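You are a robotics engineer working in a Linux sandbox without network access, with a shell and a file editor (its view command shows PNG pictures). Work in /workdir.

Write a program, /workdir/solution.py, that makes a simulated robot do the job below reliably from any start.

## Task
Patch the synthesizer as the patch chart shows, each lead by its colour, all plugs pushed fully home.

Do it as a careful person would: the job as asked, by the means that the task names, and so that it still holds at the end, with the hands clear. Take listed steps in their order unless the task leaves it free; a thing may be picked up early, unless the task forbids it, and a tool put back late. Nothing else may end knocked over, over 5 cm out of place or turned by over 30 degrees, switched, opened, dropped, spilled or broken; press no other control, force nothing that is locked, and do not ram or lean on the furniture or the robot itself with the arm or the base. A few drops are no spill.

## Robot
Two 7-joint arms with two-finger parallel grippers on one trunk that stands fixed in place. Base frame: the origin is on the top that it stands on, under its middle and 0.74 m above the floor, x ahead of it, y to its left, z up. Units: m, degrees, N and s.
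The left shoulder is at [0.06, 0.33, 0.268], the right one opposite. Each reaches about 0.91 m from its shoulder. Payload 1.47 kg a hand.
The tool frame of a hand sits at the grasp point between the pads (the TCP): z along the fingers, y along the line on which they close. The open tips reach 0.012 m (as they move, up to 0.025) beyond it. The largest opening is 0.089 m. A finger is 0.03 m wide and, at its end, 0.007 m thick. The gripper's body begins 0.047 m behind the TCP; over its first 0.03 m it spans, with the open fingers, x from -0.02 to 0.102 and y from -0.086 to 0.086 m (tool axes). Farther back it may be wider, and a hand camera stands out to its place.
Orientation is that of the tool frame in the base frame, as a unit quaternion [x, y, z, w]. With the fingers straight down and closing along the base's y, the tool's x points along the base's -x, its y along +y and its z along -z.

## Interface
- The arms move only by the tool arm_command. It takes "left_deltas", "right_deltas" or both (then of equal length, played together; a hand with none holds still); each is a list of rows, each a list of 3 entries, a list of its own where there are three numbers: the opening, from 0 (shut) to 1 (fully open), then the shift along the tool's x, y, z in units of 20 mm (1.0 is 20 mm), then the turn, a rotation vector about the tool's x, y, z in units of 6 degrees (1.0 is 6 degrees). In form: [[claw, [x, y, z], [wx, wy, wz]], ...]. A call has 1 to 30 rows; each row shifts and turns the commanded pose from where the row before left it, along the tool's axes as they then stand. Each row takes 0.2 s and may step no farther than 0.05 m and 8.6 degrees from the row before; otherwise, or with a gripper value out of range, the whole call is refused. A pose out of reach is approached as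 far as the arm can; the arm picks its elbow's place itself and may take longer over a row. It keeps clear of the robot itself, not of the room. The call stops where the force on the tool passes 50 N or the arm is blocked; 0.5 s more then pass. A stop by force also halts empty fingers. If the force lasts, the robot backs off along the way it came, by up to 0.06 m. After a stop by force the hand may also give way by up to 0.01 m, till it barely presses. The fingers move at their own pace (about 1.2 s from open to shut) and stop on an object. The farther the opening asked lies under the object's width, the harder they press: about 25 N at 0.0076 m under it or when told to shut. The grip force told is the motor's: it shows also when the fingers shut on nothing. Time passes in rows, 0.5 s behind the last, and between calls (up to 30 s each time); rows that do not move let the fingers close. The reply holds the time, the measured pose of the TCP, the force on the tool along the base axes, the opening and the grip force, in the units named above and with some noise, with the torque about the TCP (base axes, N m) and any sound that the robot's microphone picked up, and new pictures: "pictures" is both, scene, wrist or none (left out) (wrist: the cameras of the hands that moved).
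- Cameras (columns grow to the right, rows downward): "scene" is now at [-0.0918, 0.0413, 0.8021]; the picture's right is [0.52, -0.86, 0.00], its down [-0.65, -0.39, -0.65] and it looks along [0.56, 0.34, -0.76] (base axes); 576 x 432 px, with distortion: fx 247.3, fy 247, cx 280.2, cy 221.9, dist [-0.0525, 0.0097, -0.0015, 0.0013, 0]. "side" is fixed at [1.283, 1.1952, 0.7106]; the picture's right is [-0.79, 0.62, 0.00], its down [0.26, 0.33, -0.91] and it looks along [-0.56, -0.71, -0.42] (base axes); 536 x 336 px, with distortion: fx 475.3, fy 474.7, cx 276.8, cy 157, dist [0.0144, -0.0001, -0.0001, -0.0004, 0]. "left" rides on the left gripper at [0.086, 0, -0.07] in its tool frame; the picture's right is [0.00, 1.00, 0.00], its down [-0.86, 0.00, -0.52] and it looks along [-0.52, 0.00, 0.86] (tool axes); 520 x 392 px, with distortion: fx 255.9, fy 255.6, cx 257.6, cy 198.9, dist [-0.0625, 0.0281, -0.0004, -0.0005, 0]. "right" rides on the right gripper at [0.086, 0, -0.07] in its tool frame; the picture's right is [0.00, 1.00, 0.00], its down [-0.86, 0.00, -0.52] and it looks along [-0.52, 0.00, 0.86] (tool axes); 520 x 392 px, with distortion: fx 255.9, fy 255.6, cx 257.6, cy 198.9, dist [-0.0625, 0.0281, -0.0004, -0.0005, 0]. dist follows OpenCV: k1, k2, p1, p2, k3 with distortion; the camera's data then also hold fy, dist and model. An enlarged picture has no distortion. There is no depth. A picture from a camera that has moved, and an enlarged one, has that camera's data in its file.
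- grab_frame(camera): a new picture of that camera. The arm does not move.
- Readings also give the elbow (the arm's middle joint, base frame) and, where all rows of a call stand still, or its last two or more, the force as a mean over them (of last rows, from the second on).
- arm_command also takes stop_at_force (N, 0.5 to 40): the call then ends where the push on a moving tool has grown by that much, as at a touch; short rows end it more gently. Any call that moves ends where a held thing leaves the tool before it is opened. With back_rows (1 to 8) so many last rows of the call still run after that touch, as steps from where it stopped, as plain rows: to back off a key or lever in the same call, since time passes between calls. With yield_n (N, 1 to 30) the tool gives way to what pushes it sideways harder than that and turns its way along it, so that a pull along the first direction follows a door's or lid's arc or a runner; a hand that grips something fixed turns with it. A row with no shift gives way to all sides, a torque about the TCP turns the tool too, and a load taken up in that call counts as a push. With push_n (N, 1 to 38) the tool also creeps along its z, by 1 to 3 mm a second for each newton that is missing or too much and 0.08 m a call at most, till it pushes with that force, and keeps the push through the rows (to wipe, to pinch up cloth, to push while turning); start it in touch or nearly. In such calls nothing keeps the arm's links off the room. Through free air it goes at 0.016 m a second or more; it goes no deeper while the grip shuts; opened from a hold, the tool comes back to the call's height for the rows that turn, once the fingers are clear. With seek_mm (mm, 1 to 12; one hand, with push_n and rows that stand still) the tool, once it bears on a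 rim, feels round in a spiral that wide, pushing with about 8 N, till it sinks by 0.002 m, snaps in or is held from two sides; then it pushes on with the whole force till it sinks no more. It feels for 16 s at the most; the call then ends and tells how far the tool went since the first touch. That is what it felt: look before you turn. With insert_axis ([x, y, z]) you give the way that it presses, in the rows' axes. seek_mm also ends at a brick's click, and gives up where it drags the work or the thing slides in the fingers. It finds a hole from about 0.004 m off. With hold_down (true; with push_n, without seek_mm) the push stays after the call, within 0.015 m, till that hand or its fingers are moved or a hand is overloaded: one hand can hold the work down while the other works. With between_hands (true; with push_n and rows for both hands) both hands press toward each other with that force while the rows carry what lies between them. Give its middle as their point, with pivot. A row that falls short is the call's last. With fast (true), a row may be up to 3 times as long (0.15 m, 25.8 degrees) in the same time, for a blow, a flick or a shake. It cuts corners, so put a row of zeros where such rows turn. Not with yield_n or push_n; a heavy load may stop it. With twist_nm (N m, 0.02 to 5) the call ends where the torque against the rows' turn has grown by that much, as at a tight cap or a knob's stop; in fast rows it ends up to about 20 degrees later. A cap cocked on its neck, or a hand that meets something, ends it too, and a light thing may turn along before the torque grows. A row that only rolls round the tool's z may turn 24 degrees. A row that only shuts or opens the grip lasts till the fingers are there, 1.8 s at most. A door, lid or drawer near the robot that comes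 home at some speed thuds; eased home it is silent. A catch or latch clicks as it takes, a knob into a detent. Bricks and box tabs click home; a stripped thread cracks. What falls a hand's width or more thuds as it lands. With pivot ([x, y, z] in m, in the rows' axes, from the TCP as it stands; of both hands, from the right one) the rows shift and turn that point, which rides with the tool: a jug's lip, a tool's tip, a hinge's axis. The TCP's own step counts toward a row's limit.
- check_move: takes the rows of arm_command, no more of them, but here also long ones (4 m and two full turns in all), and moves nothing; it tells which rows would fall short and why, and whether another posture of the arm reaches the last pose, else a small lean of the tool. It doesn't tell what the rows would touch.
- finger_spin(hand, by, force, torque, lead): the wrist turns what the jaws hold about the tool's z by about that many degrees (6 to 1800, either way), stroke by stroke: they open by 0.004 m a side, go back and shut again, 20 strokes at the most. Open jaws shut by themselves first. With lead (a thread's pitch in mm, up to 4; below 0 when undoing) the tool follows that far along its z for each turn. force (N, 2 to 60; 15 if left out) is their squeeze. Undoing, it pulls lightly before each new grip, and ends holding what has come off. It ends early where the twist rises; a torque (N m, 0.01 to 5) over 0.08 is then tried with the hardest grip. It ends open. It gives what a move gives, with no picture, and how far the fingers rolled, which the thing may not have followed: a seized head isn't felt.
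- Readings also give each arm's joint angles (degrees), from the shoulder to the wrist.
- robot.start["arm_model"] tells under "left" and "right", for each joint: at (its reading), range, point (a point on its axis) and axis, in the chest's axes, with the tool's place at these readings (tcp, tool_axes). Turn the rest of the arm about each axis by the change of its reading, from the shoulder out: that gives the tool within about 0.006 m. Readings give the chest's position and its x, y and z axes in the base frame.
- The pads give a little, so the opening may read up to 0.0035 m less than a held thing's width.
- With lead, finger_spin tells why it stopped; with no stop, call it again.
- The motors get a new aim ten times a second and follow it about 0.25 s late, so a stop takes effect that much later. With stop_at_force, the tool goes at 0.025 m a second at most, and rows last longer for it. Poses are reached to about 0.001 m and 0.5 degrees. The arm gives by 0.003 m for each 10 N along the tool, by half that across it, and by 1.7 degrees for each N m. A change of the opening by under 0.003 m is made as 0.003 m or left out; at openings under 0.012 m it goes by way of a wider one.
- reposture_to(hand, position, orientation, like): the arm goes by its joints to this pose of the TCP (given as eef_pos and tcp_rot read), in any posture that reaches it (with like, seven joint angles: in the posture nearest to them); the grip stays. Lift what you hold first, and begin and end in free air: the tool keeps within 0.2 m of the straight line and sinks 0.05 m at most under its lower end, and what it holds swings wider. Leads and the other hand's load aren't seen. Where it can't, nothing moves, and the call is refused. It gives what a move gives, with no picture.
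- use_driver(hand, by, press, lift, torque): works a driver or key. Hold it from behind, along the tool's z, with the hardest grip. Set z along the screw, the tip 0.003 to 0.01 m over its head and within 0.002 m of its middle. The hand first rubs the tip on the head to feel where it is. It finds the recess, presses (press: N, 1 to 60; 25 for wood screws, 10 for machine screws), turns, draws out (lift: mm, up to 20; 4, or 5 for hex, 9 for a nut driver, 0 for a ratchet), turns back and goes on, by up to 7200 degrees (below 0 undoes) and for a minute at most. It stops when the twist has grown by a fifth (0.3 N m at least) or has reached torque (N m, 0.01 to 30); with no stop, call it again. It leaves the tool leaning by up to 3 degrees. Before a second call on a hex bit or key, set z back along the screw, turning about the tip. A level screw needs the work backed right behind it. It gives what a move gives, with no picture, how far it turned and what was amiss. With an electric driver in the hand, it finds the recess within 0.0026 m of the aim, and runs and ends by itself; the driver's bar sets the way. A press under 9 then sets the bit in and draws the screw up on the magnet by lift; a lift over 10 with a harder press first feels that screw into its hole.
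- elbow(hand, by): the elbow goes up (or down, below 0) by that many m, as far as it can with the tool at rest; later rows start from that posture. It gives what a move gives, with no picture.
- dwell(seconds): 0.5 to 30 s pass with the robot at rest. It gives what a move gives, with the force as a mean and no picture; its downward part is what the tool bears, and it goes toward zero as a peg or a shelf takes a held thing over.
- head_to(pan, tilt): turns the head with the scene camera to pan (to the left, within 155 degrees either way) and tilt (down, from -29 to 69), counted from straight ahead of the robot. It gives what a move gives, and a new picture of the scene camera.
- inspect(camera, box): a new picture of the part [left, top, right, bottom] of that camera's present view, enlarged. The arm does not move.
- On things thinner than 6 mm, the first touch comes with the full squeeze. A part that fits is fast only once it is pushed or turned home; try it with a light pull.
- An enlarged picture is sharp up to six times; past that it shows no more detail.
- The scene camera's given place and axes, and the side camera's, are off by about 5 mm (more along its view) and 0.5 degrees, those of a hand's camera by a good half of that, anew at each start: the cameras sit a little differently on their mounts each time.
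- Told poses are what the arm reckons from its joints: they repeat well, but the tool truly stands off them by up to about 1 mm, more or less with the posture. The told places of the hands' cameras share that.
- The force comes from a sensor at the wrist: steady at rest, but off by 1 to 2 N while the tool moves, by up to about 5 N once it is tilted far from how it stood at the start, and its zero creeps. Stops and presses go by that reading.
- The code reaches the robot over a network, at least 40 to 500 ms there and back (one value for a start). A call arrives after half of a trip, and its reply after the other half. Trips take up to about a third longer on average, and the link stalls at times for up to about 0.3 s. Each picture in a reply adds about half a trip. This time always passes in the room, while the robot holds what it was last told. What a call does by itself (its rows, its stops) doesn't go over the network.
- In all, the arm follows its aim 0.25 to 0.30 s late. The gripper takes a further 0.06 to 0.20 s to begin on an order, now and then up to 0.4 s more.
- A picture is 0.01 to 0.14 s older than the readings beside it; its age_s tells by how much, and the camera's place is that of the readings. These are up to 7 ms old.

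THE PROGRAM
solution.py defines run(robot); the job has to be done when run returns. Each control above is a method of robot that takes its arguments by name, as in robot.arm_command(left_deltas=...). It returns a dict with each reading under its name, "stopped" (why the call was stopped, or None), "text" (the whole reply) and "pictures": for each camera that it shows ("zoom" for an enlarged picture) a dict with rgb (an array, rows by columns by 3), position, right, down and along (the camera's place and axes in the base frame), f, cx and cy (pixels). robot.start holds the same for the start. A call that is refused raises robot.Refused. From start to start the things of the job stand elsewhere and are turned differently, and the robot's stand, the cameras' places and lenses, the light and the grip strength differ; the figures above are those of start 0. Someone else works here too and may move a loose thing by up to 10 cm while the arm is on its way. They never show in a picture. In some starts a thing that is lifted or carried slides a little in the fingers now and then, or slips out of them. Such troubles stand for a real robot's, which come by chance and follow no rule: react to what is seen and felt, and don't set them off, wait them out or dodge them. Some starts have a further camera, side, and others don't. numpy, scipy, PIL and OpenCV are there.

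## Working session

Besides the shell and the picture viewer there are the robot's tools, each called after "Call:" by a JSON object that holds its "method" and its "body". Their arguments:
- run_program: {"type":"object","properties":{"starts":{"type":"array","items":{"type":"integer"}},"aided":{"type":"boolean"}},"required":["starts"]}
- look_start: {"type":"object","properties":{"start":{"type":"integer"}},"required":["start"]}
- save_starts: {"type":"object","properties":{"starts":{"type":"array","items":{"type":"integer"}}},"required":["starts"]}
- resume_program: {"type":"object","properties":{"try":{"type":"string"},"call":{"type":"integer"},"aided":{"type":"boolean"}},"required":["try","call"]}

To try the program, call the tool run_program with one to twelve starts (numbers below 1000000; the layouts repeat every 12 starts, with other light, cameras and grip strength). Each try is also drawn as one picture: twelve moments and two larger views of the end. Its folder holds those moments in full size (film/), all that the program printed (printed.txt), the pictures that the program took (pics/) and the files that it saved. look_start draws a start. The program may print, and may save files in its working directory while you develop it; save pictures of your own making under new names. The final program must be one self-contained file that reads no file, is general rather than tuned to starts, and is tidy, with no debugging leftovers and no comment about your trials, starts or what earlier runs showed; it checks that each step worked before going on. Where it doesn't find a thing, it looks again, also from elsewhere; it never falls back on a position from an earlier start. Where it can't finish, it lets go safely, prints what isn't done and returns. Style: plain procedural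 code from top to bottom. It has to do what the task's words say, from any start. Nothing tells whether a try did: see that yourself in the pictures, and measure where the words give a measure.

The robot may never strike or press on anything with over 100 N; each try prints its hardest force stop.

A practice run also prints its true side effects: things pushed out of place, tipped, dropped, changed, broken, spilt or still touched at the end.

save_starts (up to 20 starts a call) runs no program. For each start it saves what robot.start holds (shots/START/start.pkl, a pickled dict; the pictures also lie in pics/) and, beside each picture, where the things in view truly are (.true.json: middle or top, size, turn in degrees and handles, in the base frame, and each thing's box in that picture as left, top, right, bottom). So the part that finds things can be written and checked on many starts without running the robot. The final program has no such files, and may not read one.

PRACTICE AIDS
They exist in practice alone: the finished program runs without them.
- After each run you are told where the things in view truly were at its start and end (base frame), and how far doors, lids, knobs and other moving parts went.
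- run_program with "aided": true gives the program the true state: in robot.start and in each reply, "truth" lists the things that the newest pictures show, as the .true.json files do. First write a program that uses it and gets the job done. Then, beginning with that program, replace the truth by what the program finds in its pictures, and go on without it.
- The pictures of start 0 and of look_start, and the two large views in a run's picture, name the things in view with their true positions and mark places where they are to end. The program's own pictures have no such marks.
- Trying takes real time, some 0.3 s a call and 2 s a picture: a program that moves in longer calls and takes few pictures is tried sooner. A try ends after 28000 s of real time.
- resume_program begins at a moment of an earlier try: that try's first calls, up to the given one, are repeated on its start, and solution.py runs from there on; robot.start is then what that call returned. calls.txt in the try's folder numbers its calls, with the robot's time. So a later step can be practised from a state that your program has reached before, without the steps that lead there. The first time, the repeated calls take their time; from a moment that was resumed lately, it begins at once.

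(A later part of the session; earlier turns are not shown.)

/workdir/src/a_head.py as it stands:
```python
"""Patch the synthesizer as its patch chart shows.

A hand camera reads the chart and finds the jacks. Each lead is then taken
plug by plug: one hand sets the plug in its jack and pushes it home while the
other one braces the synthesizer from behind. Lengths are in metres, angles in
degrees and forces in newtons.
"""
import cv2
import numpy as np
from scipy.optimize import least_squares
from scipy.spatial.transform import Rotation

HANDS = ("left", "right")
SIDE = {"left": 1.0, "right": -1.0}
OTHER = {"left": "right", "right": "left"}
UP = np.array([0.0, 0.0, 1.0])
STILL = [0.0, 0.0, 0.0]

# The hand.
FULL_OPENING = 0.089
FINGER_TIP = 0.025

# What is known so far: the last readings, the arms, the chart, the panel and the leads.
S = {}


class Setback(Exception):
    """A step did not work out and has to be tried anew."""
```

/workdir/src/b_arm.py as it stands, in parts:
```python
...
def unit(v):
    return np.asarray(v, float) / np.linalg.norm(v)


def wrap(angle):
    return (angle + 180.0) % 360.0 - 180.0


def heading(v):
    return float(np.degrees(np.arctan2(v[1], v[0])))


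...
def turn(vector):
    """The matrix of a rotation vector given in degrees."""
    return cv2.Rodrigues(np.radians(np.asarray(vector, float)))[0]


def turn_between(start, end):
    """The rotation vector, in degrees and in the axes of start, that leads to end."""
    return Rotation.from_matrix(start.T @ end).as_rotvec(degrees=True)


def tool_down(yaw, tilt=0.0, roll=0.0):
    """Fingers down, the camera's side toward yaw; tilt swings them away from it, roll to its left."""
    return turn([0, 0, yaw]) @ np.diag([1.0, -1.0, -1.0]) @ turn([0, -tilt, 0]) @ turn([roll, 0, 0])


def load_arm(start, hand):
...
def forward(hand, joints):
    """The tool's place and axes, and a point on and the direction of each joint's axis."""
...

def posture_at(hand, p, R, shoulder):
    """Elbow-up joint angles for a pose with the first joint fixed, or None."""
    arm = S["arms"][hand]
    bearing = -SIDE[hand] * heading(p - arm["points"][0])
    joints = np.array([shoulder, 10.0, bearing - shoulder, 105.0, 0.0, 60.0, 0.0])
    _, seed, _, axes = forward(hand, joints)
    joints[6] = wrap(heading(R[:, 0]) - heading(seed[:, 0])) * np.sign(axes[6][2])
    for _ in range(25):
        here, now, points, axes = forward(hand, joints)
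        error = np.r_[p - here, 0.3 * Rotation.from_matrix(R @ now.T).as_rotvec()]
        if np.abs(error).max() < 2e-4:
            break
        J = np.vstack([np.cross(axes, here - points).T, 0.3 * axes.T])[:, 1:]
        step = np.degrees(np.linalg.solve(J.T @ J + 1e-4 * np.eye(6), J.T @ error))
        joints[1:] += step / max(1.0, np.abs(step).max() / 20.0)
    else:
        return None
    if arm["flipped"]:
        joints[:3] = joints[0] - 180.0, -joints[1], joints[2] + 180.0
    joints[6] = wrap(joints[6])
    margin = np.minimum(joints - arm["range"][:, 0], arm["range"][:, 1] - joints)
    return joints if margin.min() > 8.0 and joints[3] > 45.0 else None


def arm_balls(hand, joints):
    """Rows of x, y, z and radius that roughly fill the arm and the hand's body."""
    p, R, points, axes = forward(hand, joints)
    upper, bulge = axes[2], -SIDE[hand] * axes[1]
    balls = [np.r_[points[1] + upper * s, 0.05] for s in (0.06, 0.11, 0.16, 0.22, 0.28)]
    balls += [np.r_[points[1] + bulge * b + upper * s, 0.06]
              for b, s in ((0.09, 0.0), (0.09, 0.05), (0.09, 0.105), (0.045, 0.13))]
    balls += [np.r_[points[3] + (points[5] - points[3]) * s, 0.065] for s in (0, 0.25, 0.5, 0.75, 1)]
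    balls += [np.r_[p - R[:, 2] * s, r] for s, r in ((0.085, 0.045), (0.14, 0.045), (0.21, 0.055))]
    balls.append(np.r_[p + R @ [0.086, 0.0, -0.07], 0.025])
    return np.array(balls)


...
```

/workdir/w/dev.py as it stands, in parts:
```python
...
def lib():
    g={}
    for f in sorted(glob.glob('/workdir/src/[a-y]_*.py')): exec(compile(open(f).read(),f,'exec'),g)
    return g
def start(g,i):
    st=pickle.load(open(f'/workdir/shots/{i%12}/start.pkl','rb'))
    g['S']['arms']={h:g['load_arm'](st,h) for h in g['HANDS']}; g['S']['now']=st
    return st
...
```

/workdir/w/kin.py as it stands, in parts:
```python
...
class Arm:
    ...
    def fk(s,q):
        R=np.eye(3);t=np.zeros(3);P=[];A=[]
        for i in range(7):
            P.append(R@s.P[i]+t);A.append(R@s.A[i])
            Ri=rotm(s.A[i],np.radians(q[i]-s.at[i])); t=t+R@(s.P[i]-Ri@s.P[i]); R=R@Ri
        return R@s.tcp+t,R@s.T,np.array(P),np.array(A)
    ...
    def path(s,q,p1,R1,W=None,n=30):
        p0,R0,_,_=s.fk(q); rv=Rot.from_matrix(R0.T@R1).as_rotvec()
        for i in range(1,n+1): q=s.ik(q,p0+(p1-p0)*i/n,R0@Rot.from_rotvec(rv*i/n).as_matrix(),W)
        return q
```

```bash
cd /workdir; sed -i 's/upper, bulge = axes\[2\], -SIDE\[hand\] \* axes\[1\]/upper, bulge = -SIDE[hand] * axes[2], -SIDE[hand] * axes[1]/' src/b_arm.py; cd w; python3 t9.py | grep -v ^right; cat > t10.py <<'E'
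from dev import *
from kin import Arm
g=lib(); globals().update(g); st=start(g,0); a=Arm(st,'left')
W=np.array([0,1,1,1,1,1,1.])
for P in ((0.204,0.48,0.027),(0.2,0.37,0.027),(0.27,0.3,0.027),(0.24,0.53,0.027),(0.35,0.41,0.027)):
  for j1 in (100,70,50,30,10,-20):
    q=posture_at('left',np.array([0.45,0.4,0.1]),tool_down(90),j1)
    if q is None: print('none');continue
    q=a.path(q,np.array(P),tool_down(90),W); print(P,q.round(),np.linalg.norm(a.fk(q)[0]-P).round(4),forward('left',q)[2][3])
E
python3 t10.py
```

```text
[[-0.0037  0.2663  0.2681  0.06  ]
 [ 0.0233  0.2392  0.3002  0.06  ]
 [ 0.0531  0.2094  0.3356  0.06  ]
 [ 0.0985  0.2277  0.3517  0.06  ]] [[-0.0037 -0.2665  0.2681  0.06  ]
 [ 0.0233 -0.2394  0.3002  0.06  ]
 [ 0.0531 -0.2096  0.3356  0.06  ]
 [ 0.0985 -0.2279  0.3517  0.06  ]]
0.006170003820708814 -0.0018835567107915313
left (0.42, 0.36, 0.28) [ 50. -34. -44. 129. -23.  77.  17.] 0.065 0.002
left (0.364, 0.12, 0.447) [ 50.   0. -23.  79.  11. 120.  31.] 0.065 0.001
left (0.204, 0.48, 0.027) None -1.0 0.026
left (0.2, 0.37, 0.027) None -1.0 0.029
left (0.27, 0.3, 0.027) None -1.0 0.018
left (0.27, 0.3, 0.4) [ 50. -54. -19. 126. -16. 106. 124.] 0.065 0.001
left (0.2, 0.4, 0.4) [ 50. -72. -20. 127. -23. 122. 121.] 0.065 0.002
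left (0.325, -0.035, 0.08) [  50.    5.    2.  144.   83.   21. -117.] 0.065 0.002
left (0.325, -0.25, 0.08) [ 50.  31.  18. 112.  48.   9. -74.] 0.052 0.001
left (0.325, 0.1, 0.08) [  50.  -11.  -19.  161.   70.   28. -123.] 0.065 0.002
left (0.56, 0, 0.4) None -1.0 0.022
left (0.62, 0, 0.4) None -1.0 0.03
left (0.55, -0.1, 0.4) None -1.0 0.031
left (0.55, -0.1, 0.4) [ 50.  28. -26.  59.  34.  83.  27.] 0.055 0.001
[ 0.      0.342  -0.9397]
[0.137, 0.249, 0.263]
0.52 0.068 0 ['  56', '  53', '  49', '  44', '  37', '  30', '  14', '-1000']
0.52 0.068 -15 ['  58', '  55', '  52', '  48', '  43', '  37', '  30', '  16']
0.52 0.068 -25 ['  57', '  55', '  52', '  49', '  45', '  39', '  33', '  26']
0.53 0.039 0 ['  51', '  48', '  44', '  39', '  33', '  25', '   4', '-1000']
0.57 0.039 0 ['  44', '  41', '  37', '  32', '  27', '  10', '-1000', '-1000']
0.61 0.039 0 ['  36', '  33', '  32', '  27', '  11', '-1000', '-1000', '-1000']
0.645 0.039 0 ['  31', '  31', '  25', '  10', '-1000', '-1000', '-1000', '-1000']
0.56 0.045 -45 ['  38', '  40', '  39', '  38', '  35', '  31', '  28', '  16']
0.55 0.36 0 ['  64', '  58', '  51', '-1000', '-1000', '-1000', '-1000', '-1000']
0.55 0.36 -30 ['  74', '  71', '  67', '  63', '  57', '  49', '  39', '-1000']
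[0.1, 0.235, 0.263]
0.52 0.068 0 ['  50', '  47', '  43', '  38', '  33', '  25', '  10', '-1000']
0.52 0.068 -15 ['  52', '  49', '  46', '  42', '  38', '  32', '  25', '  13']
0.52 0.068 -25 ['  51', '  49', '  47', '  43', '  39', '  34', '  29', '  22']
0.53 0.039 0 ['  45', '  42', '  38', '  34', '  28', '  21', '   1', '-1000']
0.57 0.039 0 ['  38', '  36', '  32', '  28', '  22', '   6', '-1000', '-1000']
0.61 0.039 0 ['  31', '  28', '  25', '  20', '   5', '-1000', '-1000', '-1000']
0.645 0.039 0 ['  23', '  21', '  15', '   3', '-1000', '-1000', '-1000', '-1000']
0.56 0.045 -45 ['  33', '  34', '  34', '  33', '  30', '  27', '  22', '  13']
0.55 0.36 0 ['  55', '  52', '  45', '-1000', '-1000', '-1000', '-1000', '-1000']
0.55 0.36 -30 ['  55', '  55', '  55', '  55', '  51', '  44', '  34', '-1000']
[0.105, 0.205, 0.263]
0.52 0.068 0 ['  64', '  62', '  58', '  54', '  49', '  34', '  12', '-1000']
0.52 0.068 -15 ['  65', '  63', '  61', '  58', '  54', '  49', '  34', '  15']
0.52 0.068 -25 ['  65', '  63', '  61', '  58', '  55', '  51', '  41', '  26']
0.53 0.039 0 ['  60', '  58', '  55', '  51', '  41', '  25', '   1', '-1000']
0.57 0.039 0 ['  54', '  52', '  49', '  39', '  26', '   7', '-1000', '-1000']
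0.61 0.039 0 ['  46', '  40', '  33', '  22', '   7', '-1000', '-1000', '-1000']
0.645 0.039 0 ['  30', '  25', '  17', '   6', '-1000', '-1000', '-1000', '-1000']
0.56 0.045 -45 ['  50', '  51', '  51', '  50', '  44', '  37', '  27', '  14']
0.55 0.36 0 ['  71', '  66', '  60', '-1000', '-1000', '-1000', '-1000', '-1000']
0.55 0.36 -30 ['  72', '  72', '  72', '  69', '  65', '  59', '  51', '-1000']
[0.165, 0.22, 0.263]
0.52 0.068 0 ['  91', '  88', '  84', '  79', '  68', '  54', '  33', '-1000']
0.52 0.068 -15 ['  93', '  90', '  87', '  83', '  78', '  67', '  54', '  36']
0.52 0.068 -25 ['  92', '  90', '  87', '  84', '  80', '  72', '  60', '  46']
0.53 0.039 0 ['  86', '  83', '  79', '  71', '  60', '  46', '  25', '-1000']
0.57 0.039 0 ['  79', '  74', '  67', '  58', '  46', '  29', '-1000', '-1000']
0.61 0.039 0 ['  65', '  60', '  52', '  42', '  27', '-1000', '-1000', '-1000']
0.645 0.039 0 ['  49', '  44', '  36', '  23', '-1000', '-1000', '-1000', '-1000']
0.56 0.045 -45 ['  69', '  72', '  71', '  68', '  63', '  56', '  47', '  36']
0.55 0.36 0 ['  99', '  94', '  86', '-1000', '-1000', '-1000', '-1000', '-1000']
0.55 0.36 -30 [' 109', ' 106', ' 103', '  98', '  92', '  84', '  70', '-1000']
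(0.204, 0.48, 0.027) [ 100.   32. -127.  178.   51.   33.   13.] 0.0 [0.0787 0.1956 0.5331]
(0.204, 0.48, 0.027) [   70. -3588.  -653.   225.  8475.  -310. -4643.] 0.0 [0.0422 0.2368 0.5503]
(0.204, 0.48, 0.027) [    50.   1235. -16833.   2025.  12926.   2651.  -3931.] 0.0 [0.0982 0.2026 0.0017]
(0.204, 0.48, 0.027) [  30. -323.  -94.  161. -117.  318.  149.] 0.0013 [0.235  0.2892 0.5053]
(0.204, 0.48, 0.027) [ 10. -85. -87. 174. -86.  85.  94.] 0.0 [-0.218   0.4321  0.2981]
(0.204, 0.48, 0.027) [-20. -29. -42. 179. -41.  29.  69.] 0.0 [-0.0527  0.3264  0.5436]
(0.2, 0.37, 0.027) [ 100.  175.  -57.  165.  -14.  199. -126.] 0.0 [ 0.1037  0.3234 -0.0263]
(0.2, 0.37, 0.027) [   70. -2011.  6408. -1627. -3303.   214.  1971.] 0.0 [0.1543 0.2164 0.0096]
(0.2, 0.37, 0.027) [  50. -174. -121.  165.   15.  199.  276.] 0.0 [ 0.0931  0.3602 -0.0262]
(0.2, 0.37, 0.027) [  30. -100. -271.  212.  444.   98. -273.] 0.0006 [-0.2164  0.4288  0.2183]
(0.2, 0.37, 0.027) [ 10. -96. -90. 189. -89.  96. 109.] 0.0011 [-0.218   0.4322  0.2375]
(0.2, 0.37, 0.027) [-20. -60.  29. 194.  34.  48.  61.] 0.0 [-0.1483  0.2272  0.4544]
(0.27, 0.3, 0.027) [   100.   9084.  17316.    272. -29978.  -2900.   4605.] 0.7891 [-0.0217  0.0438  0.2585]
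(0.27, 0.3, 0.027) [  70. -144.  -98.  172. -106.  142.  153.] 0.0203 [0.0518 0.5039 0.0267]
(0.27, 0.3, 0.027) [ 50. -36. -63. 176. -58.  38. 135.] 0.0 [-0.0027  0.477   0.5192]
(0.27, 0.3, 0.027) [ 30. -26. -35. 179. -34.  27. 119.] 0.0 [-0.0034  0.4012  0.5501]
(0.27, 0.3, 0.027) [ 10. -24.  -3. 181.  -3.  23. 100.] 0.0 [-0.0097  0.3452  0.5571]
(0.27, 0.3, 0.027) [-20. -28.  44. 178.  42.  29.  72.] 0.0 [-0.0251  0.2603  0.5448]
(0.24, 0.53, 0.027) [ 100.   12. -142.  169.   20.   22.   28.] 0.0 [0.0876 0.302  0.5632]
(0.24, 0.53, 0.027) [  70. -197.  -74.  167. -223.  156.   13.] 0.0 [ 0.1307  0.2824 -0.0171]
(0.24, 0.53, 0.027) [   50.   -16. -5248.  -376. -5637.   977.  7434.] 0.8724 [-0.0403  0.4104  0.5366]
(0.24, 0.53, 0.027) [   30. -1109.  1162.   194.   943.    39.  -677.] 0.3489 [-0.0834  0.3525  0.528 ]
(0.24, 0.53, 0.027) [ 10. -22. -70. 167. -46.  29.  73.] 0.0 [-0.0214  0.3943  0.5471]
(0.24, 0.53, 0.027) [-20. -12. -33. 169. -18.  22.  54.] 0.0 [0.0336 0.3508 0.5639]
(0.35, 0.41, 0.027) [ 100.   12. -109.  162.   28.   24.   55.] 0.0 [0.1015 0.2801 0.5586]
(0.35, 0.41, 0.027) [  70. -176.  -88.  163. -157.  165.   91.] 0.0154 [ 0.101   0.3703 -0.0239]
(0.35, 0.41, 0.027) [ 50. -12. -72. 162. -29.  24.  95.] 0.0 [0.0692 0.3965 0.5581]
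(0.35, 0.41, 0.027) [ 30.  -7. -49. 163. -14.  22.  84.] 0.0 [0.0792 0.3643 0.5631]
(0.35, 0.41, 0.027) [ 10.  -5. -27. 163.  -7.  22.  79.] 0.0 [0.0834 0.35   0.5642]
(0.35, 0.41, 0.027) [-20.  -5.   5. 163.   1.  21.  74.] 0.0 [0.0875 0.3352 0.5645]
```

```bash
cd /workdir; python3 - <<'E'
s=open('src/b_arm.py').read()
i=s.index('def posture_at')
s=s[:i]+'''def settle(hand, joints, p, R, first=0):
    """Joint angles for a pose by least motion of the joints from `first` on, or None."""
    joints = np.array(joints, float)
    for _ in range(25):
        here, now, points, axes = forward(hand, joints)
        error = np.r_[p - here, 0.3 * Rotation.from_matrix(R @ now.T).as_rotvec()]
        if np.abs(error).max() < 2e-4:
            return joints
        J = np.vstack([np.cross(axes, here - points).T, 0.3 * axes.T])[:, first:]
        step = np.degrees(J.T @ np.linalg.solve(J @ J.T + 2e-5 * np.eye(6), error))
        joints[first:] += step / max(1.0, np.abs(step).max() / 20.0)
    return None


def within_range(hand, joints):
    limits = S["arms"][hand]["range"]
    return bool(np.minimum(joints - limits[:, 0], limits[:, 1] - joints).min() > 7.0 and joints[3] > 40.0)


def follow(hand, joints, p, R):
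    """The posture that straight rows from a posture to a pose end in, or None."""
    start, turned = forward(hand, joints)[:2]
    vector = turn_between(turned, R)
    steps = int(1 + max(np.linalg.norm(p - start) / 0.04, np.linalg.norm(vector) / 12.0))
    for share in np.arange(1, steps + 1) / steps:
        joints = settle(hand, joints, start + (p - start) * share, turned @ turn(vector * share))
        if joints is None or not within_range(hand, joints):
            return None
    return joints


def postures(hand, p, R):
    """Elbow-up postures for a pose, the most usual first; near the shoulder the wrist may fold under."""
    arm = S["arms"][hand]
    offset = p - 0.25 * R[:, 2] - arm["points"][0]
    bearing = -SIDE[hand] * heading(offset)
    if np.linalg.norm(offset) > 0.72:
        return
    seeds = [(10.0, 105.0, 0.0, 60.0)]
    if np.linalg.norm(offset) < 0.36:
        seeds = [(-20.0, 155.0, -20.0, 35.0), (-5.0, 155.0, 160.0, -25.0), (-5.0, 155.0, -160.0, -25.0)]
    for lean, elbow, twist, wrist in seeds:
        for shoulder in (50.0, 42.0, 60.0, 34.0, 70.0, 82.0, 100.0):
            joints = np.array([shoulder, lean, bearing - shoulder, elbow, twist, wrist, 0.0])
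            joints[6] = SIDE[hand] * wrap(heading(R[:, 0]) - heading(forward(hand, joints)[1][:, 0]))
            joints = settle(hand, joints, p, R, first=1)
            if joints is None:
                continue
            if arm["flipped"]:
                joints[:3] = joints[0] - 180.0, -joints[1], joints[2] + 180.0
            joints[[2, 4, 6]] = wrap(joints[[2, 4, 6]])
            if within_range(hand, joints) and forward(hand, joints)[2][3][2] > 0.33:
                yield joints


def arm_balls(hand, joints):
    """Rows of x, y, z and radius that roughly fill the arm and the hand's body."""
    p, R, points, axes = forward(hand, joints)
    upper, bulge = -SIDE[hand] * axes[2], -SIDE[hand] * axes[1]
    balls = [np.r_[points[1] + upper * s, 0.053] for s in (0.06, 0.11, 0.16, 0.22, 0.28)]
    balls += [np.r_[points[1] + bulge * b + upper * s, 0.066]
              for b, s in ((0.09, 0.0), (0.09, 0.05), (0.09, 0.105), (0.045, 0.13))]
    balls += [np.r_[points[3] + (points[5] - points[3]) * s, 0.065] for s in (0, 0.25, 0.5, 0.75, 1)]
    balls += [np.r_[p - R[:, 2] * s, r] for s, r in ((0.085, 0.042), (0.14, 0.042), (0.22, 0.052))]
    balls.append(np.r_[p + R @ [0.086, 0.0, -0.07], 0.025])
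    return np.array(balls)


def clearance(hand, joints, other=None):
    """How far a posture keeps from the chart and from the other arm."""
    balls = arm_balls(hand, joints)
    others = arm_balls(OTHER[hand], joints_now(OTHER[hand]) if other is None else other)
    gaps = np.linalg.norm(balls[:, None, :3] - others[:, :3], axis=2) - balls[:, 3:] - others[:, 3]
    if "chart" not in S:
        return float(gaps.min())
    corner, across, slope = S["chart"]
    away = balls[:, :3] - corner
    for side in (across, slope):
        away -= np.clip(away @ side / (side @ side), 0, 1)[:, None] * side
    return float(min(gaps.min(), (np.linalg.norm(away, axis=1) - balls[:, 3]).min()))


def best_posture(hand, p, R, other=None):
    """A posture for a pose that keeps well clear, or None."""
    best, widest = None, LEAST_CLEARANCE
    for joints in postures(hand, np.asarray(p, float), R):
        clear = clearance(hand, joints, other)
        if clear > 0.03:
            return joints
        if clear > widest:
            best, widest = joints, clear
    return best


'''
open('src/b_arm.py','w').write(s)
s=open('src/a_head.py').read()
s=s.replace("FINGER_TIP = 0.025\n","FINGER_TIP = 0.025\nLEAST_CLEARANCE = 0.016\n")
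open('src/a_head.py','w').write(s)
E
cat > src/c_move.py <<'E'
# ---------------------------------------------------------------- moving

def call(control, **arguments):
    reply = getattr(S["robot"], control)(**arguments)
    if "left_eef_pos" in reply:
        S["now"] = reply
    trace(control, arguments, reply)  #DEV
    return reply


def pose(hand):
    return (np.array(S["now"][hand + "_eef_pos"]),
            Rotation.from_quat(S["now"][hand + "_tcp_rot"]).as_matrix())


def joints_now(hand):
    return np.array(S["now"][hand + "_joint angles"])


def force(hand):
    return np.array(S["now"][hand + "_contact_force"])


def grip_width(hand):
    return S["now"][hand + "_grip_width"]


def row(hand, shift=STILL, spin=STILL):
    """One row from a shift in metres and a turn in degrees, both in the tool's axes."""
    return [S["claw"][hand], [float(v) / 0.02 for v in shift], [float(v) / 6.0 for v in spin]]


def play(hand, rows, **options):
    for first in range(0, len(rows), 30):
        reply = call("arm_command", **{hand + "_deltas": rows[first:first + 30]}, **options)
        if reply["stopped"]:
            break
    return reply


def set_grip(hand, width):
    S["claw"][hand] = float(width) / FULL_OPENING
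    return play(hand, [row(hand)])


def glide(hand, p, R=None, step=0.04, **options):
    """Move the tool along a straight line."""
    here, now = pose(hand)
    vector = np.zeros(3) if R is None else turn_between(now, R)
    count = int(1 + max(np.linalg.norm(p - here) / step, np.linalg.norm(vector) / 8.0))
    rows = []
    for _ in range(count):
        rows.append(row(hand, now.T @ (p - here) / count, vector / count))
        now = now @ turn(vector / count)
    return play(hand, rows, **options)


def rise(hand, height):
    here = pose(hand)[0]
    if here[2] < height - 0.005:
        glide(hand, np.array([here[0], here[1], height]))


def swing(hand, joints):
    """Go to a posture by the joints; both ends have to be in free air."""
    p, R = forward(hand, joints)[:2]
    try:
        call("reposture_to", hand=hand, position=[float(v) for v in p],
             orientation=[float(v) for v in Rotation.from_matrix(R).as_quat()],
             like=[float(v) for v in joints])
    except S["robot"].Refused as refusal:
        raise Setback(f"the {hand} arm finds no way: {refusal}")
    if np.linalg.norm(pose(hand)[0] - p) > 0.01:
        raise Setback(f"the {hand} arm did not get there")


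def go(hand, p, R):
    joints = best_posture(hand, p, R)
    if joints is None:
        raise Setback(f"a place is out of the {hand} arm's reach")
    swing(hand, joints)


def park(hand):
    joints = S["arms"][hand]["rest"]
    if np.abs(joints_now(hand) - joints).max() > 10.0:
        rise(hand, 0.17)
        swing(hand, joints)


def wake(robot):
    S.clear()
    S.update(robot=robot, now=robot.start, claw={hand: 1.0 for hand in HANDS},
             arms={hand: load_arm(robot.start, hand) for hand in HANDS})
    for hand in HANDS:
        place = np.array([0.42, 0.46 * SIDE[hand], 0.30])
        S["arms"][hand]["rest"] = next(postures(hand, place, tool_down(0.0)))


E
cat > src/y_dev.py <<'E'
def log(*a):  #DEV
    print("%6.1f" % S["now"]["time"], *[np.round(v, 4).tolist() if isinstance(v, (np.ndarray, float)) else v for v in a], flush=True)  #DEV
def trace(control, arguments, reply):  #DEV
    S["calls"] = S.get("calls", 0) + 1  #DEV
    notes = [l for l in reply.get("text", "").split("\n") if not l.startswith(("left_", "right_", "chest", "head pan", "time", "hardest"))]  #DEV
    hand = arguments.get("hand") or ("left" if "left_deltas" in arguments else "right" if "right_deltas" in arguments else None)  #DEV
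    if hand:  #DEV
        log("   #%d" % S["calls"], control[:3], hand[0].upper(), reply[hand + "_eef_pos"], [int(v) for v in reply[hand + "_joint angles"]], "F", reply[hand + "_contact_force"], reply[hand + "_grip_width"], reply["stopped"] or "", notes or "")  #DEV
    else:  #DEV
        log("   #%d" % S["calls"], control, arguments.get("camera", ""), notes if control != "inspect" and notes else "")  #DEV
E
cat > build.py <<'E'
import sys,glob,re
main=sys.argv[1] if len(sys.argv)>1 and sys.argv[1].endswith('.py') else 'src/z_main.py'
text=''.join(open(f).read() for f in sorted(glob.glob('src/[a-y]_*.py')))+open(main).read()
if 'final' in sys.argv:
    text=''.join(l for l in text.splitlines(True) if '#DEV' not in l)
    text=re.sub(r'\n{4,}','\n\n\n',text).rstrip()+'\n'
compile(text,'solution.py','exec')
open('solution.py','w').write(text); print(len(text.splitlines()),'lines')
E
cat > w/t9.py <<'E'
from dev import *
import time
g=lib(); globals().update(g); st=start(g,0)
class Rb: start=st
wake(Rb)
for h in HANDS: print(S['arms'][h]['rest']); st[h+'_joint angles']=S['arms'][h]['rest']
S['chart']=(np.array([0.103,0.217,0.263]),np.array([0.009,-0.42,0]),np.array([0.125,0,-0.263]))
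for h in HANDS:
  s=SIDE[h]
  for p,R in [((0.364,s*0.12,0.447),tool_down(0,22)),((0.239,s*0.49,0.027),tool_down(90*s)),((0.232,s*0.386,0.027),tool_down(100*s)),((0.2,s*0.37,0.027),tool_down(90*s)),((0.304,s*0.29,0.027),tool_down(80*s)),((0.27,s*0.55,0.027),tool_down(110*s)),((0.27,s*0.3,0.4),tool_down(90*s)),((0.2,s*0.4,0.4),tool_down(90*s)),((0.325,-s*0.035,0.08),tool_down(-91*s,-35)),((0.325,-s*0.25,0.08),tool_down(-91*s,-35)),((0.325,s*0.1,0.08),tool_down(-91*s,-35)),((0.325,s*0.22,0.08),tool_down(-91*s,-35)),((0.56,0,0.38),tool_down(0)),((0.62,0,0.38),tool_down(90,0,-30)),((0.55,-s*0.1,0.4),tool_down(0,0,-s*25))]:
    t=time.time(); q=best_posture(h,p,R); 
    up=None if q is None else follow(h,q,np.array(p)+[0,0,0.12],R)
    up2=None if q is None else follow(h,q,np.array(p)+[0,0,0.36],R)
    print(h,p,None if q is None else (q.round(),round(clearance(h,q),3)),None if up is None else up.round(),None if up2 is None else up2.round(),round(time.time()-t,3))
E
cd w; python3 t9.py
```

```text
[ 50.     -37.1576 -53.3227 122.209  -29.2015  83.1398   6.8877]
[ 50.     -37.1476 -53.2819 122.2232 -29.1783  83.13     6.9273]
left (0.364, 0.12, 0.447) (array([ 50.,   0., -23.,  79.,  11., 120.,  31.]), 0.059) None None 0.01
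left (0.239, 0.49, 0.027) (array([  82.,   36., -106.,  170.,   62.,   40.,    7.]), 0.049) [  91.   60. -134.  164.   41.   72.   13.] [  84.   54. -154.  126.   22.  105.   16.] 0.029
left (0.232, 0.386, 0.027) (array([ 82., -43., -80., 167., 112., -47., -15.]), 0.1) [ 70. -56. -54. 158. 134. -70. -29.] None 0.03
left (0.2, 0.37, 0.027) (array([ 50., -12., -54., 166., 155., -23., -70.]), 0.059) [ 37. -38. -33. 160. 156. -56. -66.] None 0.034
left (0.304, 0.29, 0.027) (array([ 50., -21., -53., 172., -39.,  26., 115.]), 0.059) [ 46. -50. -37. 164. -31.  63. 115.] [ 51. -49. -22. 126. -17. 101. 113.] 0.009
left (0.27, 0.55, 0.027) (array([ 60.,  17., -98., 161.,  39.,  27.,  36.]), 0.068) [  82.   41. -129.  154.   36.   60.   34.] [  79.   42. -147.  119.   22.   98.   38.] 0.017
left (0.27, 0.3, 0.4) (array([ 50., -54., -19., 126., -16., 106., 124.]), 0.059) [ 52. -40. -18.  97. -13. 121. 122.] None 0.008
left (0.2, 0.4, 0.4) (array([ 50., -72., -20., 127., -23., 122., 121.]), 0.059) [ 52. -55. -18.  98. -20. 133. 118.] None 0.012
left (0.325, -0.035, 0.08) (array([  50.,    5.,    2.,  144.,   83.,   21., -117.]), 0.059) [ 47. -14.   1. 146.  50.  31. -82.] [ 41. -23.   1. 116.  29.  65. -56.] 0.009
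left (0.325, -0.25, 0.08) (array([ 50.,  31.,  18., 112.,  48.,   9., -74.]), 0.046) [ 57.  17.   7. 112.  36.  24. -57.] [ 59.  10.   2.  83.  20.  58. -37.] 0.009
left (0.325, 0.1, 0.08) (array([  50.,  -11.,  -19.,  161.,   70.,   28., -123.]), 0.059) [ 39. -33. -12. 159.  37.  43. -89.] [ 35. -37. -10. 124.  26.  77. -67.] 0.01
left (0.325, 0.22, 0.08) (array([  50.,  -27.,  -52.,  168.,   28.,   32., -114.]), 0.059) [ 32. -45. -33. 161.  15.  56. -92.] [ 35. -45. -24. 124.  17.  88. -74.] 0.009
left (0.56, 0, 0.38) (array([ 50.,  35., -34.,  47.,  19., 102.,  25.]), 0.043) None None 0.011
left (0.62, 0, 0.38) (array([ 50.,  16., -17.,  83., -14.,  57., 129.]), 0.058) [ 46.  25. -17.  49.  -8.  81. 122.] None 0.006
left (0.55, -0.1, 0.4) (array([ 50.,  28., -26.,  59.,  34.,  83.,  27.]), 0.049) None None 0.012
right (0.364, -0.12, 0.447) (array([ 50.,   1., -23.,  79.,  11., 120.,  31.]), 0.074) None None 0.009
right (0.239, -0.49, 0.027) (array([  82.,   36., -106.,  170.,   62.,   40.,    7.]), 0.063) [  91.   60. -134.  164.   41.   72.   13.] [  84.   54. -154.  125.   22.  105.   16.] 0.03
right (0.232, -0.386, 0.027) (array([ 82., -43., -80., 167., 112., -46., -16.]), 0.116) [ 70. -56. -54. 158. 135. -70. -29.] None 0.03
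right (0.2, -0.37, 0.027) (array([ 50., -12., -54., 166., 155., -23., -70.]), 0.074) [ 37. -38. -33. 160. 156. -56. -66.] None 0.035
right (0.304, -0.29, 0.027) (array([ 50., -20., -52., 172., -39.,  26., 115.]), 0.074) [ 46. -50. -37. 164. -31.  63. 115.] [ 51. -49. -22. 125. -17. 101. 113.] 0.009
right (0.27, -0.55, 0.027) (array([ 60.,  17., -98., 161.,  39.,  27.,  36.]), 0.082) [  82.   41. -129.  154.   36.   60.   34.] [  79.   43. -147.  119.   22.   98.   38.] 0.017
right (0.27, -0.3, 0.4) (array([ 50., -54., -19., 126., -16., 106., 124.]), 0.074) [ 52. -40. -17.  97. -13. 121. 122.] None 0.008
right (0.2, -0.4, 0.4) (array([ 50., -72., -20., 127., -23., 122., 121.]), 0.074) [ 52. -55. -18.  98. -20. 133. 118.] None 0.011
right (0.325, 0.035, 0.08) (array([  50.,    5.,    2.,  144.,   83.,   21., -117.]), 0.074) [ 47. -14.   1. 145.  50.  31. -82.] [ 41. -23.   1. 116.  29.  65. -56.] 0.009
right (0.325, 0.25, 0.08) (array([ 50.,  31.,  18., 112.,  48.,   9., -74.]), 0.059) [ 57.  17.   7. 112.  35.  24. -57.] [ 59.  10.   2.  83.  20.  58. -37.] 0.009
right (0.325, -0.1, 0.08) (array([  50.,  -11.,  -19.,  161.,   70.,   28., -123.]), 0.074) [ 39. -33. -12. 159.  37.  43. -89.] [ 35. -37. -10. 124.  26.  77. -67.] 0.009
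right (0.325, -0.22, 0.08) (array([  50.,  -27.,  -52.,  168.,   28.,   32., -114.]), 0.074) [ 32. -45. -33. 161.  15.  56. -92.] [ 35. -45. -24. 124.  17.  88. -74.] 0.009
right (0.56, 0, 0.38) (array([ 50.,  35., -34.,  47.,  19., 102.,  25.]), 0.056) None None 0.01
right (0.62, 0, 0.38) (array([ 50.,  16., -17.,  83., -14.,  57., -51.]), 0.071) [ 46.  25. -17.  49.  -8.  81. -58.] None 0.006
right (0.55, 0.1, 0.4) (array([ 50.,  29., -26.,  59.,  34.,  83.,  27.]), 0.061) None None 0.011
```

```bash
cd /workdir; cat > w/e1.py <<'E'
def tr(r,name='green patch plug'):
    return [np.array(t['centre']) for t in r.get('truth',[]) if name in t['name']]
def run(robot):
    wake(robot)
    for h in HANDS: park(h)
    r=call('head_to',pan=0,tilt=58)
    G=sorted(tr(r) if len(tr(r))==2 else tr(robot.start),key=lambda p:p[0]); log(G)
    call('inspect',camera='scene',box=[120,110,440,350])
    go('left',(0.364,0.14,0.447),tool_down(0,22)); call('grab_frame',camera='left'); call('inspect',camera='left',box=[100,60,420,300])
    n=unit(G[1]-G[0]); t=np.cross(UP,n); yaw=heading(n)
    J6=G[0]-0.072*n-0.134*t; J6[2]=0.048
    def at(u,v,z): 
        p=J6+(u-6)*0.034*t+v*n; p[2]=z; return p
    go('left',at(9,0.11,0.2),tool_down(yaw)); call('grab_frame',camera='left')
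    call('inspect',camera='left',box=[100,120,420,360])
    P=G[1]+0.016*t
    S['claw']['left']=0.3
    go('left',P+[0,0,0.11],tool_down(yaw+90)); set_grip('left',0.027); call('grab_frame',camera='left')
    glide('left',P+[0,0,0.065]); call('grab_frame',camera='left'); call('inspect',camera='left',box=[170,190,346,322])
    glide('left',P+[0,0,0.02]); set_grip('left',0); call('inspect',camera='left',box=[190,215,326,317])
    glide('left',P+[0,0,0.24]); call('inspect',camera='left',box=[190,215,326,317])
    def look():
        r=call('grab_frame',camera='scene'); log('T',[np.round([(p-J6)@t/0.034+6,(p-J6)@n,p[2]],3).tolist() for p in tr(r)])
        call('inspect',camera='scene',box=[180,60,380,210]); call('grab_frame',camera='left')
    go('left',at(7.5,0.09,0.38),tool_down(yaw,0,-15)); look()
    call('dwell',seconds=1); look()
    glide('left',at(7.5,0.09,0.25),tool_down(yaw));look()
    glide('left',at(7.5,0.09,0.15),tool_down(yaw));look()
    glide('left',at(6,0.06,0.12),tool_down(yaw));look()
    glide('left',at(6,0.06,0.068),tool_down(yaw));look()
    call('inspect',camera='left',box=[150,200,366,362])
    call('inspect',camera='left',box=[200,240,316,327])
    go('right',(0.55,-0.3,0.2),tool_down(0)); call('grab_frame',camera='right')
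E
python3 build.py w/e1.py
```

```text
324 lines
```

Call:
{"method": "run_program", "body": {"starts": [0,1,2,3,4,5,6,7,8,9,10,11], "aided": true}}

```text
start 0: the program ran to its end; ended at 44 s after 49 calls; force stops 0; side effects: synth green lead a is still touched; picture: runs/009_start0/film.png
truly, at the start (base frame, m): red patch lead middle [0.441, 0.655, 0.003]; red patch plug middle [0.497, 0.558, 0.007], turned -8.0 degrees; red patch plug middle [0.464, 0.545, 0.007], turned -150.0 degrees; yellow patch lead middle [0.617, -0.027, 0.015]; yellow patch plug middle [0.638, -0.137, 0.019], turned -7.0 degrees; yellow patch plug middle [0.602, -0.138, 0.019], turned -167.0 degrees; blue patch lead middle [0.612, 0.293, 0.015]; blue patch plug middle [0.632, 0.183, 0.019], turned -14.0 degrees; blue patch plug middle [0.596, 0.182, 0.019], turned -145.0 degrees; green patch lead middle [0.536, 0.292, 0.015]; green patch plug middle [0.557, 0.181, 0.019], turned -13.0 degrees; green patch plug middle [0.521, 0.18, 0.019], turned -160.0 degrees; orange patch lead middle [0.2, 0.58, 0.003]; orange patch plug middle [0.239, 0.475, 0.007], turned 2.0 degrees; orange patch plug middle [0.204, 0.468, 0.007], turned -157.0 degrees; purple patch lead middle [0.542, -0.028, 0.015]
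truly, at the end (base frame, m): red patch lead middle [0.441, 0.655, 0.003]; red patch plug middle [0.497, 0.558, 0.007], turned -8.0 degrees; red patch plug middle [0.464, 0.545, 0.007], turned -150.0 degrees; yellow patch lead middle [0.617, -0.027, 0.015]; yellow patch plug middle [0.638, -0.137, 0.019], turned -10.0 degrees; yellow patch plug middle [0.602, -0.138, 0.019], turned -162.0 degrees; blue patch lead middle [0.612, 0.293, 0.015]; blue patch plug middle [0.632, 0.183, 0.019], turned -14.0 degrees; blue patch plug middle [0.596, 0.182, 0.019], turned -146.0 degrees; green patch lead middle [0.614, 0.062, 0.021]; green patch plug middle [0.496, 0.045, 0.048], turned -91.0 degrees; green patch plug middle [0.529, 0.147, 0.019], turned -126.0 degrees; orange patch lead middle [0.2, 0.58, 0.003]; orange patch plug middle [0.239, 0.475, 0.007], turned 2.0 degrees; orange patch plug middle [0.204, 0.468, 0.007], turned -157.0 degrees; purple patch lead middle [0.542, -0.028, 0.015]
 40, 91] F [0.0, 0.1, 0.1] 0.0269  ["left joints allow a turn about the tool's z of: [320.0, -110.0]"]
  23.6    #18 arm L [0.5567, 0.1969, 0.0392] [44, 28, -30, 117, 22, 39, 91] F [-0.1, 0.0, 0.3] 0.0141  ["left joints allow a turn about the tool's z of: [320.0, -110.0]"]
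  23.6    #19 inspect left 
  25.8    #20 arm L [0.5556, 0.1971, 0.2593] [49, 9, -36, 102, 5, 70, 102] F [-0.1, -0.1, -0.5] 0.0141  ["left joints allow a turn about the tool's z of: [280.0, -70.0]"]
  25.8    #21 inspect left 
  28.8    #22 rep L [0.5416, 0.0976, 0.3804] [51, 8, -35, 86, 19, 82, 16] F [-0.6, -0.4, -0.9] 0.0141  
  28.8    #23 grab_frame scene ['taken']
  28.8 T [[7.351, 0.074, 0.361], [7.846, 0.151, 0.046]]
  28.8    #24 inspect scene 
  28.8    #25 grab_frame left ['taken']
  31.5    #26 dwell  
  31.5    #27 grab_frame scene ['taken']
  31.5 T [[7.351, 0.074, 0.361], [7.847, 0.15, 0.046]]
  31.5    #28 inspect scene 
  31.5    #29 grab_frame left ['taken']
  34.1    #30 arm L [0.5411, 0.0975, 0.2506] [54, 13, -32, 99, 7, 69, 21] F [0.1, 0.1, -0.1] 0.0141  ["left joints allow a turn about the tool's z of: [200.0, -180.0]"]
  34.1    #31 grab_frame scene ['taken']
  34.1 T [[7.498, 0.074, 0.23], [8.427, 0.125, 0.022]]
  34.1    #32 inspect scene 
  34.1    #33 grab_frame left ['taken']
  36.4    #34 arm L [0.5409, 0.0979, 0.1504] [52, 19, -29, 108, 11, 55, 19] F [0.2, -0.2, 0.1] 0.0141  ["left joints allow a turn about the tool's z of: [200.0, -180.0]"]
  36.4    #35 grab_frame scene ['taken']
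  36.4 T [[7.528, 0.073, 0.13], [8.959, 0.086, 0.019]]
  36.4    #36 inspect scene 
  36.4    #37 grab_frame left ['taken']
  38.4    #38 arm L [0.5125, 0.0456, 0.1194] [58, 22, -29, 110, 13, 51, 24] F [0.0, 0.3, 0.0] 0.0141  ["left joints allow a turn about the tool's z of: [210.0, -180.0]"]
  38.4    #39 grab_frame scene ['taken']
  38.4 T [[5.993, 0.043, 0.099], [9.08, 0.081, 0.019]]
  38.4    #40 inspect scene 
  38.4    #41 grab_frame left ['taken']
  40.5    #42 arm L [0.5124, 0.0456, 0.0675] [56, 27, -26, 112, 16, 44, 21] F [0.0, 0.0, 0.1] 0.0141  ["left joints allow a turn about the tool's z of: [240.0, -180.0]"]
  40.5    #43 grab_frame scene ['taken']
  40.5 T [[5.993, 0.043, 0.047], [8.964, 0.079, 0.019]]
  40.5    #44 inspect scene 
  40.5    #45 grab_frame left ['taken']
  40.5    #46 inspect left 
  40.5    #47 inspect left 
  43.9    #48 rep R [0.5497, -0.2999, 0.1999] [47, 8, -46, 114, 6, 60, -1] F [0.1, -0.2, -0.2] 0.0888  
  43.9    #49 grab_frame right ['taken']

start 1: the program ran to its end; ended at 35 s after 49 calls; force stops 0; side effects: synth green lead a is still touched; picture: runs/009_start1/film.png
truly, at the start (base frame, m): red patch lead middle [0.369, 0.52, 0.003]; red patch plug middle [0.444, 0.437, 0.007], turned 4.0 degrees; red patch plug middle [0.414, 0.417, 0.007], turned -138.0 degrees; yellow patch lead middle [0.613, -0.108, 0.015]; yellow patch plug middle [0.64, -0.217, 0.019], turned -4.0 degrees; yellow patch plug middle [0.604, -0.22, 0.019], turned -164.0 degrees; blue patch lead middle [0.588, 0.212, 0.015]; blue patch plug middle [0.615, 0.102, 0.019], turned -11.0 degrees; blue patch plug middle [0.579, 0.099, 0.019], turned -142.0 degrees; green patch lead middle [0.513, 0.206, 0.015]; green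 patch plug middle [0.54, 0.096, 0.019], turned -9.0 degrees; green patch plug middle [0.504, 0.093, 0.019], turned -157.0 degrees; orange patch lead middle [0.188, 0.472, 0.003]; orange patch plug middle [0.236, 0.371, 0.007], turned 8.0 degrees; orange patch plug middle [0.202, 0.361, 0.007], turned -152.0 degrees; purple patch lead middle [0.538, -0.114, 0.015]
truly, at the end (base frame, m): red patch lead middle [0.369, 0.52, 0.003]; red patch plug middle [0.444, 0.437, 0.007], turned 4.0 degrees; red patch plug middle [0.414, 0.417, 0.007], turned -138.0 degrees; yellow patch lead middle [0.613, -0.108, 0.015]; yellow patch plug middle [0.64, -0.217, 0.019], turned -8.0 degrees; yellow patch plug middle [0.604, -0.22, 0.019], turned -158.0 degrees; blue patch lead middle [0.588, 0.212, 0.015]; blue patch plug middle [0.615, 0.102, 0.019], turned -10.0 degrees; blue patch plug middle [0.579, 0.099, 0.019], turned -143.0 degrees; green patch lead middle [0.603, -0.019, 0.021]; green patch plug middle [0.487, -0.042, 0.048], turned 148.0 degrees; green patch plug middle [0.511, 0.057, 0.019], turned -122.0 degrees; orange patch lead middle [0.188, 0.472, 0.003]; orange patch plug middle [0.236, 0.371, 0.007], turned 8.0 degrees; orange patch plug middle [0.202, 0.361, 0.007], turned -152.0 degrees; purple patch lead middle [0.538, -0.114, 0.015]
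, 114, 17, 39, 107] F [-0.2, -0.2, 0.4] 0.0271  ["left joints allow a turn about the tool's z of: [330.0, -90.0]"]
  20.8    #18 arm L [0.5388, 0.1127, 0.0384] [46, 28, -23, 115, 17, 39, 107] F [0.0, -0.2, 0.5] 0.014  ["left joints allow a turn about the tool's z of: [330.0, -90.0]"]
  20.8    #19 inspect left 
  22.8    #20 arm L [0.5388, 0.1115, 0.2602] [49, 10, -27, 99, 5, 70, 115] F [0.1, -0.2, 0.0] 0.014  ["left joints allow a turn about the tool's z of: [290.0, -60.0]"]
  22.8    #21 inspect left 
  25.4    #22 rep L [0.529, 0.012, 0.3803] [48, 12, -22, 81, 17, 80, 29] F [0.1, 0.2, 0.0] 0.014  
  25.4    #23 grab_frame scene ['taken']
  25.4 T [[7.369, 0.074, 0.361], [7.765, 0.153, 0.046]]
  25.4    #24 inspect scene 
  25.4    #25 grab_frame left ['taken']
  27.2    #26 dwell  
  27.2    #27 grab_frame scene ['taken']
  27.2 T [[7.369, 0.074, 0.361], [7.765, 0.153, 0.046]]
  27.2    #28 inspect scene 
  27.2    #29 grab_frame left ['taken']
  28.9    #30 arm L [0.529, 0.0116, 0.2504] [51, 18, -21, 90, 7, 71, 33] F [0.3, 0.4, 0.1] 0.014  ["left joints allow a turn about the tool's z of: [210.0, -170.0]"]
  28.9    #31 grab_frame scene ['taken']
  28.9 T [[7.518, 0.073, 0.23], [8.165, 0.146, 0.026]]
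  28.9    #32 inspect scene 
  28.9    #33 grab_frame left ['taken']
  30.4    #34 arm L [0.5275, 0.0122, 0.1495] [51, 23, -19, 100, 9, 57, 33] F [-0.4, 0.4, -0.2] 0.014  ["left joints allow a turn about the tool's z of: [220.0, -170.0]"]
  30.4    #35 grab_frame scene ['taken']
  30.4 T [[7.521, 0.072, 0.13], [8.879, 0.084, 0.019]]
  30.4    #36 inspect scene 
  30.4    #37 grab_frame left ['taken']
  31.8    #38 arm L [0.5025, -0.042, 0.1202] [56, 28, -18, 99, 10, 54, 37] F [0.0, 0.2, -0.1] 0.014  ["left joints allow a turn about the tool's z of: [250.0, -160.0]"]
  31.8    #39 grab_frame scene ['taken']
  31.8 T [[5.999, 0.043, 0.101], [8.981, 0.078, 0.019]]
  31.8    #40 inspect scene 
  31.8    #41 grab_frame left ['taken']
  33.1    #42 arm L [0.5038, -0.0407, 0.0674] [54, 33, -17, 100, 12, 48, 36] F [0.0, 0.1, 0.1] 0.014  ["left joints allow a turn about the tool's z of: [250.0, -160.0]"]
  33.1    #43 grab_frame scene ['taken']
  33.1 T [[6.026, 0.044, 0.048], [8.869, 0.076, 0.019]]
  33.1    #44 inspect scene 
  33.1    #45 grab_frame left ['taken']
  33.1    #46 inspect left 
  33.1    #47 inspect left 
  35.4    #48 rep R [0.5501, -0.2998, 0.1998] [47, 8, -45, 114, 6, 60, -1] F [0.1, -0.2, -0.2] 0.0888  
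  35.4    #49 grab_frame right ['taken']

start 2: the program ran to its end; ended at 38 s after 49 calls; force stops 0; side effects: synth green lead a is still touched; picture: runs/009_start2/film.png
truly, at the start (base frame, m): red patch lead middle [0.396, 0.498, 0.003]; red patch plug middle [0.449, 0.399, 0.007], turned -10.0 degrees; red patch plug middle [0.415, 0.387, 0.007], turned -153.0 degrees; yellow patch lead middle [0.61, -0.153, 0.015]; yellow patch plug middle [0.625, -0.264, 0.019], turned -10.0 degrees; yellow patch plug middle [0.589, -0.263, 0.019], turned -170.0 degrees; blue patch lead middle [0.62, 0.167, 0.015]; blue patch plug middle [0.635, 0.056, 0.019], turned -17.0 degrees; blue patch plug middle [0.599, 0.057, 0.019], turned -148.0 degrees; green patch lead middle [0.545, 0.169, 0.015]; green patch plug middle [0.56, 0.058, 0.019], turned -16.0 degrees; green patch plug middle [0.524, 0.059, 0.019], turned -163.0 degrees; orange patch lead middle [0.23, 0.513, 0.003]; orange patch plug middle [0.23, 0.401, 0.007], turned -18.0 degrees; orange patch plug middle [0.195, 0.407, 0.007], turned -177.0 degrees; purple patch lead middle [0.535, -0.151, 0.015]
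truly, at the end (base frame, m): red patch lead middle [0.396, 0.498, 0.003]; red patch plug middle [0.449, 0.399, 0.007], turned -10.0 degrees; red patch plug middle [0.415, 0.387, 0.007], turned -153.0 degrees; yellow patch lead middle [0.61, -0.153, 0.015]; yellow patch plug middle [0.625, -0.264, 0.019], turned -13.0 degrees; yellow patch plug middle [0.589, -0.263, 0.019], turned -165.0 degrees; blue patch lead middle [0.62, 0.167, 0.015]; blue patch plug middle [0.635, 0.056, 0.019], turned -17.0 degrees; blue patch plug middle [0.599, 0.057, 0.019], turned -149.0 degrees; green patch lead middle [0.61, -0.064, 0.021]; green patch plug middle [0.492, -0.075, 0.048], turned -92.0 degrees; green patch plug middle [0.528, 0.023, 0.019], turned -128.0 degrees; orange patch lead middle [0.23, 0.513, 0.003]; orange patch plug middle [0.23, 0.401, 0.007], turned -18.0 degrees; orange patch plug middle [0.195, 0.407, 0.007], turned -177.0 degrees; purple patch lead middle [0.535, -0.151, 0.015]
22, 105, 17, 43, 103] F [0.4, 0.0, -0.1] 0.0269  ["left joints allow a turn about the tool's z of: [320.0, -90.0]"]
  21.4    #18 arm L [0.5599, 0.0738, 0.0391] [47, 34, -22, 105, 17, 43, 103] F [0.0, -0.1, 0.1] 0.014  ["left joints allow a turn about the tool's z of: [320.0, -90.0]"]
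  21.4    #19 inspect left 
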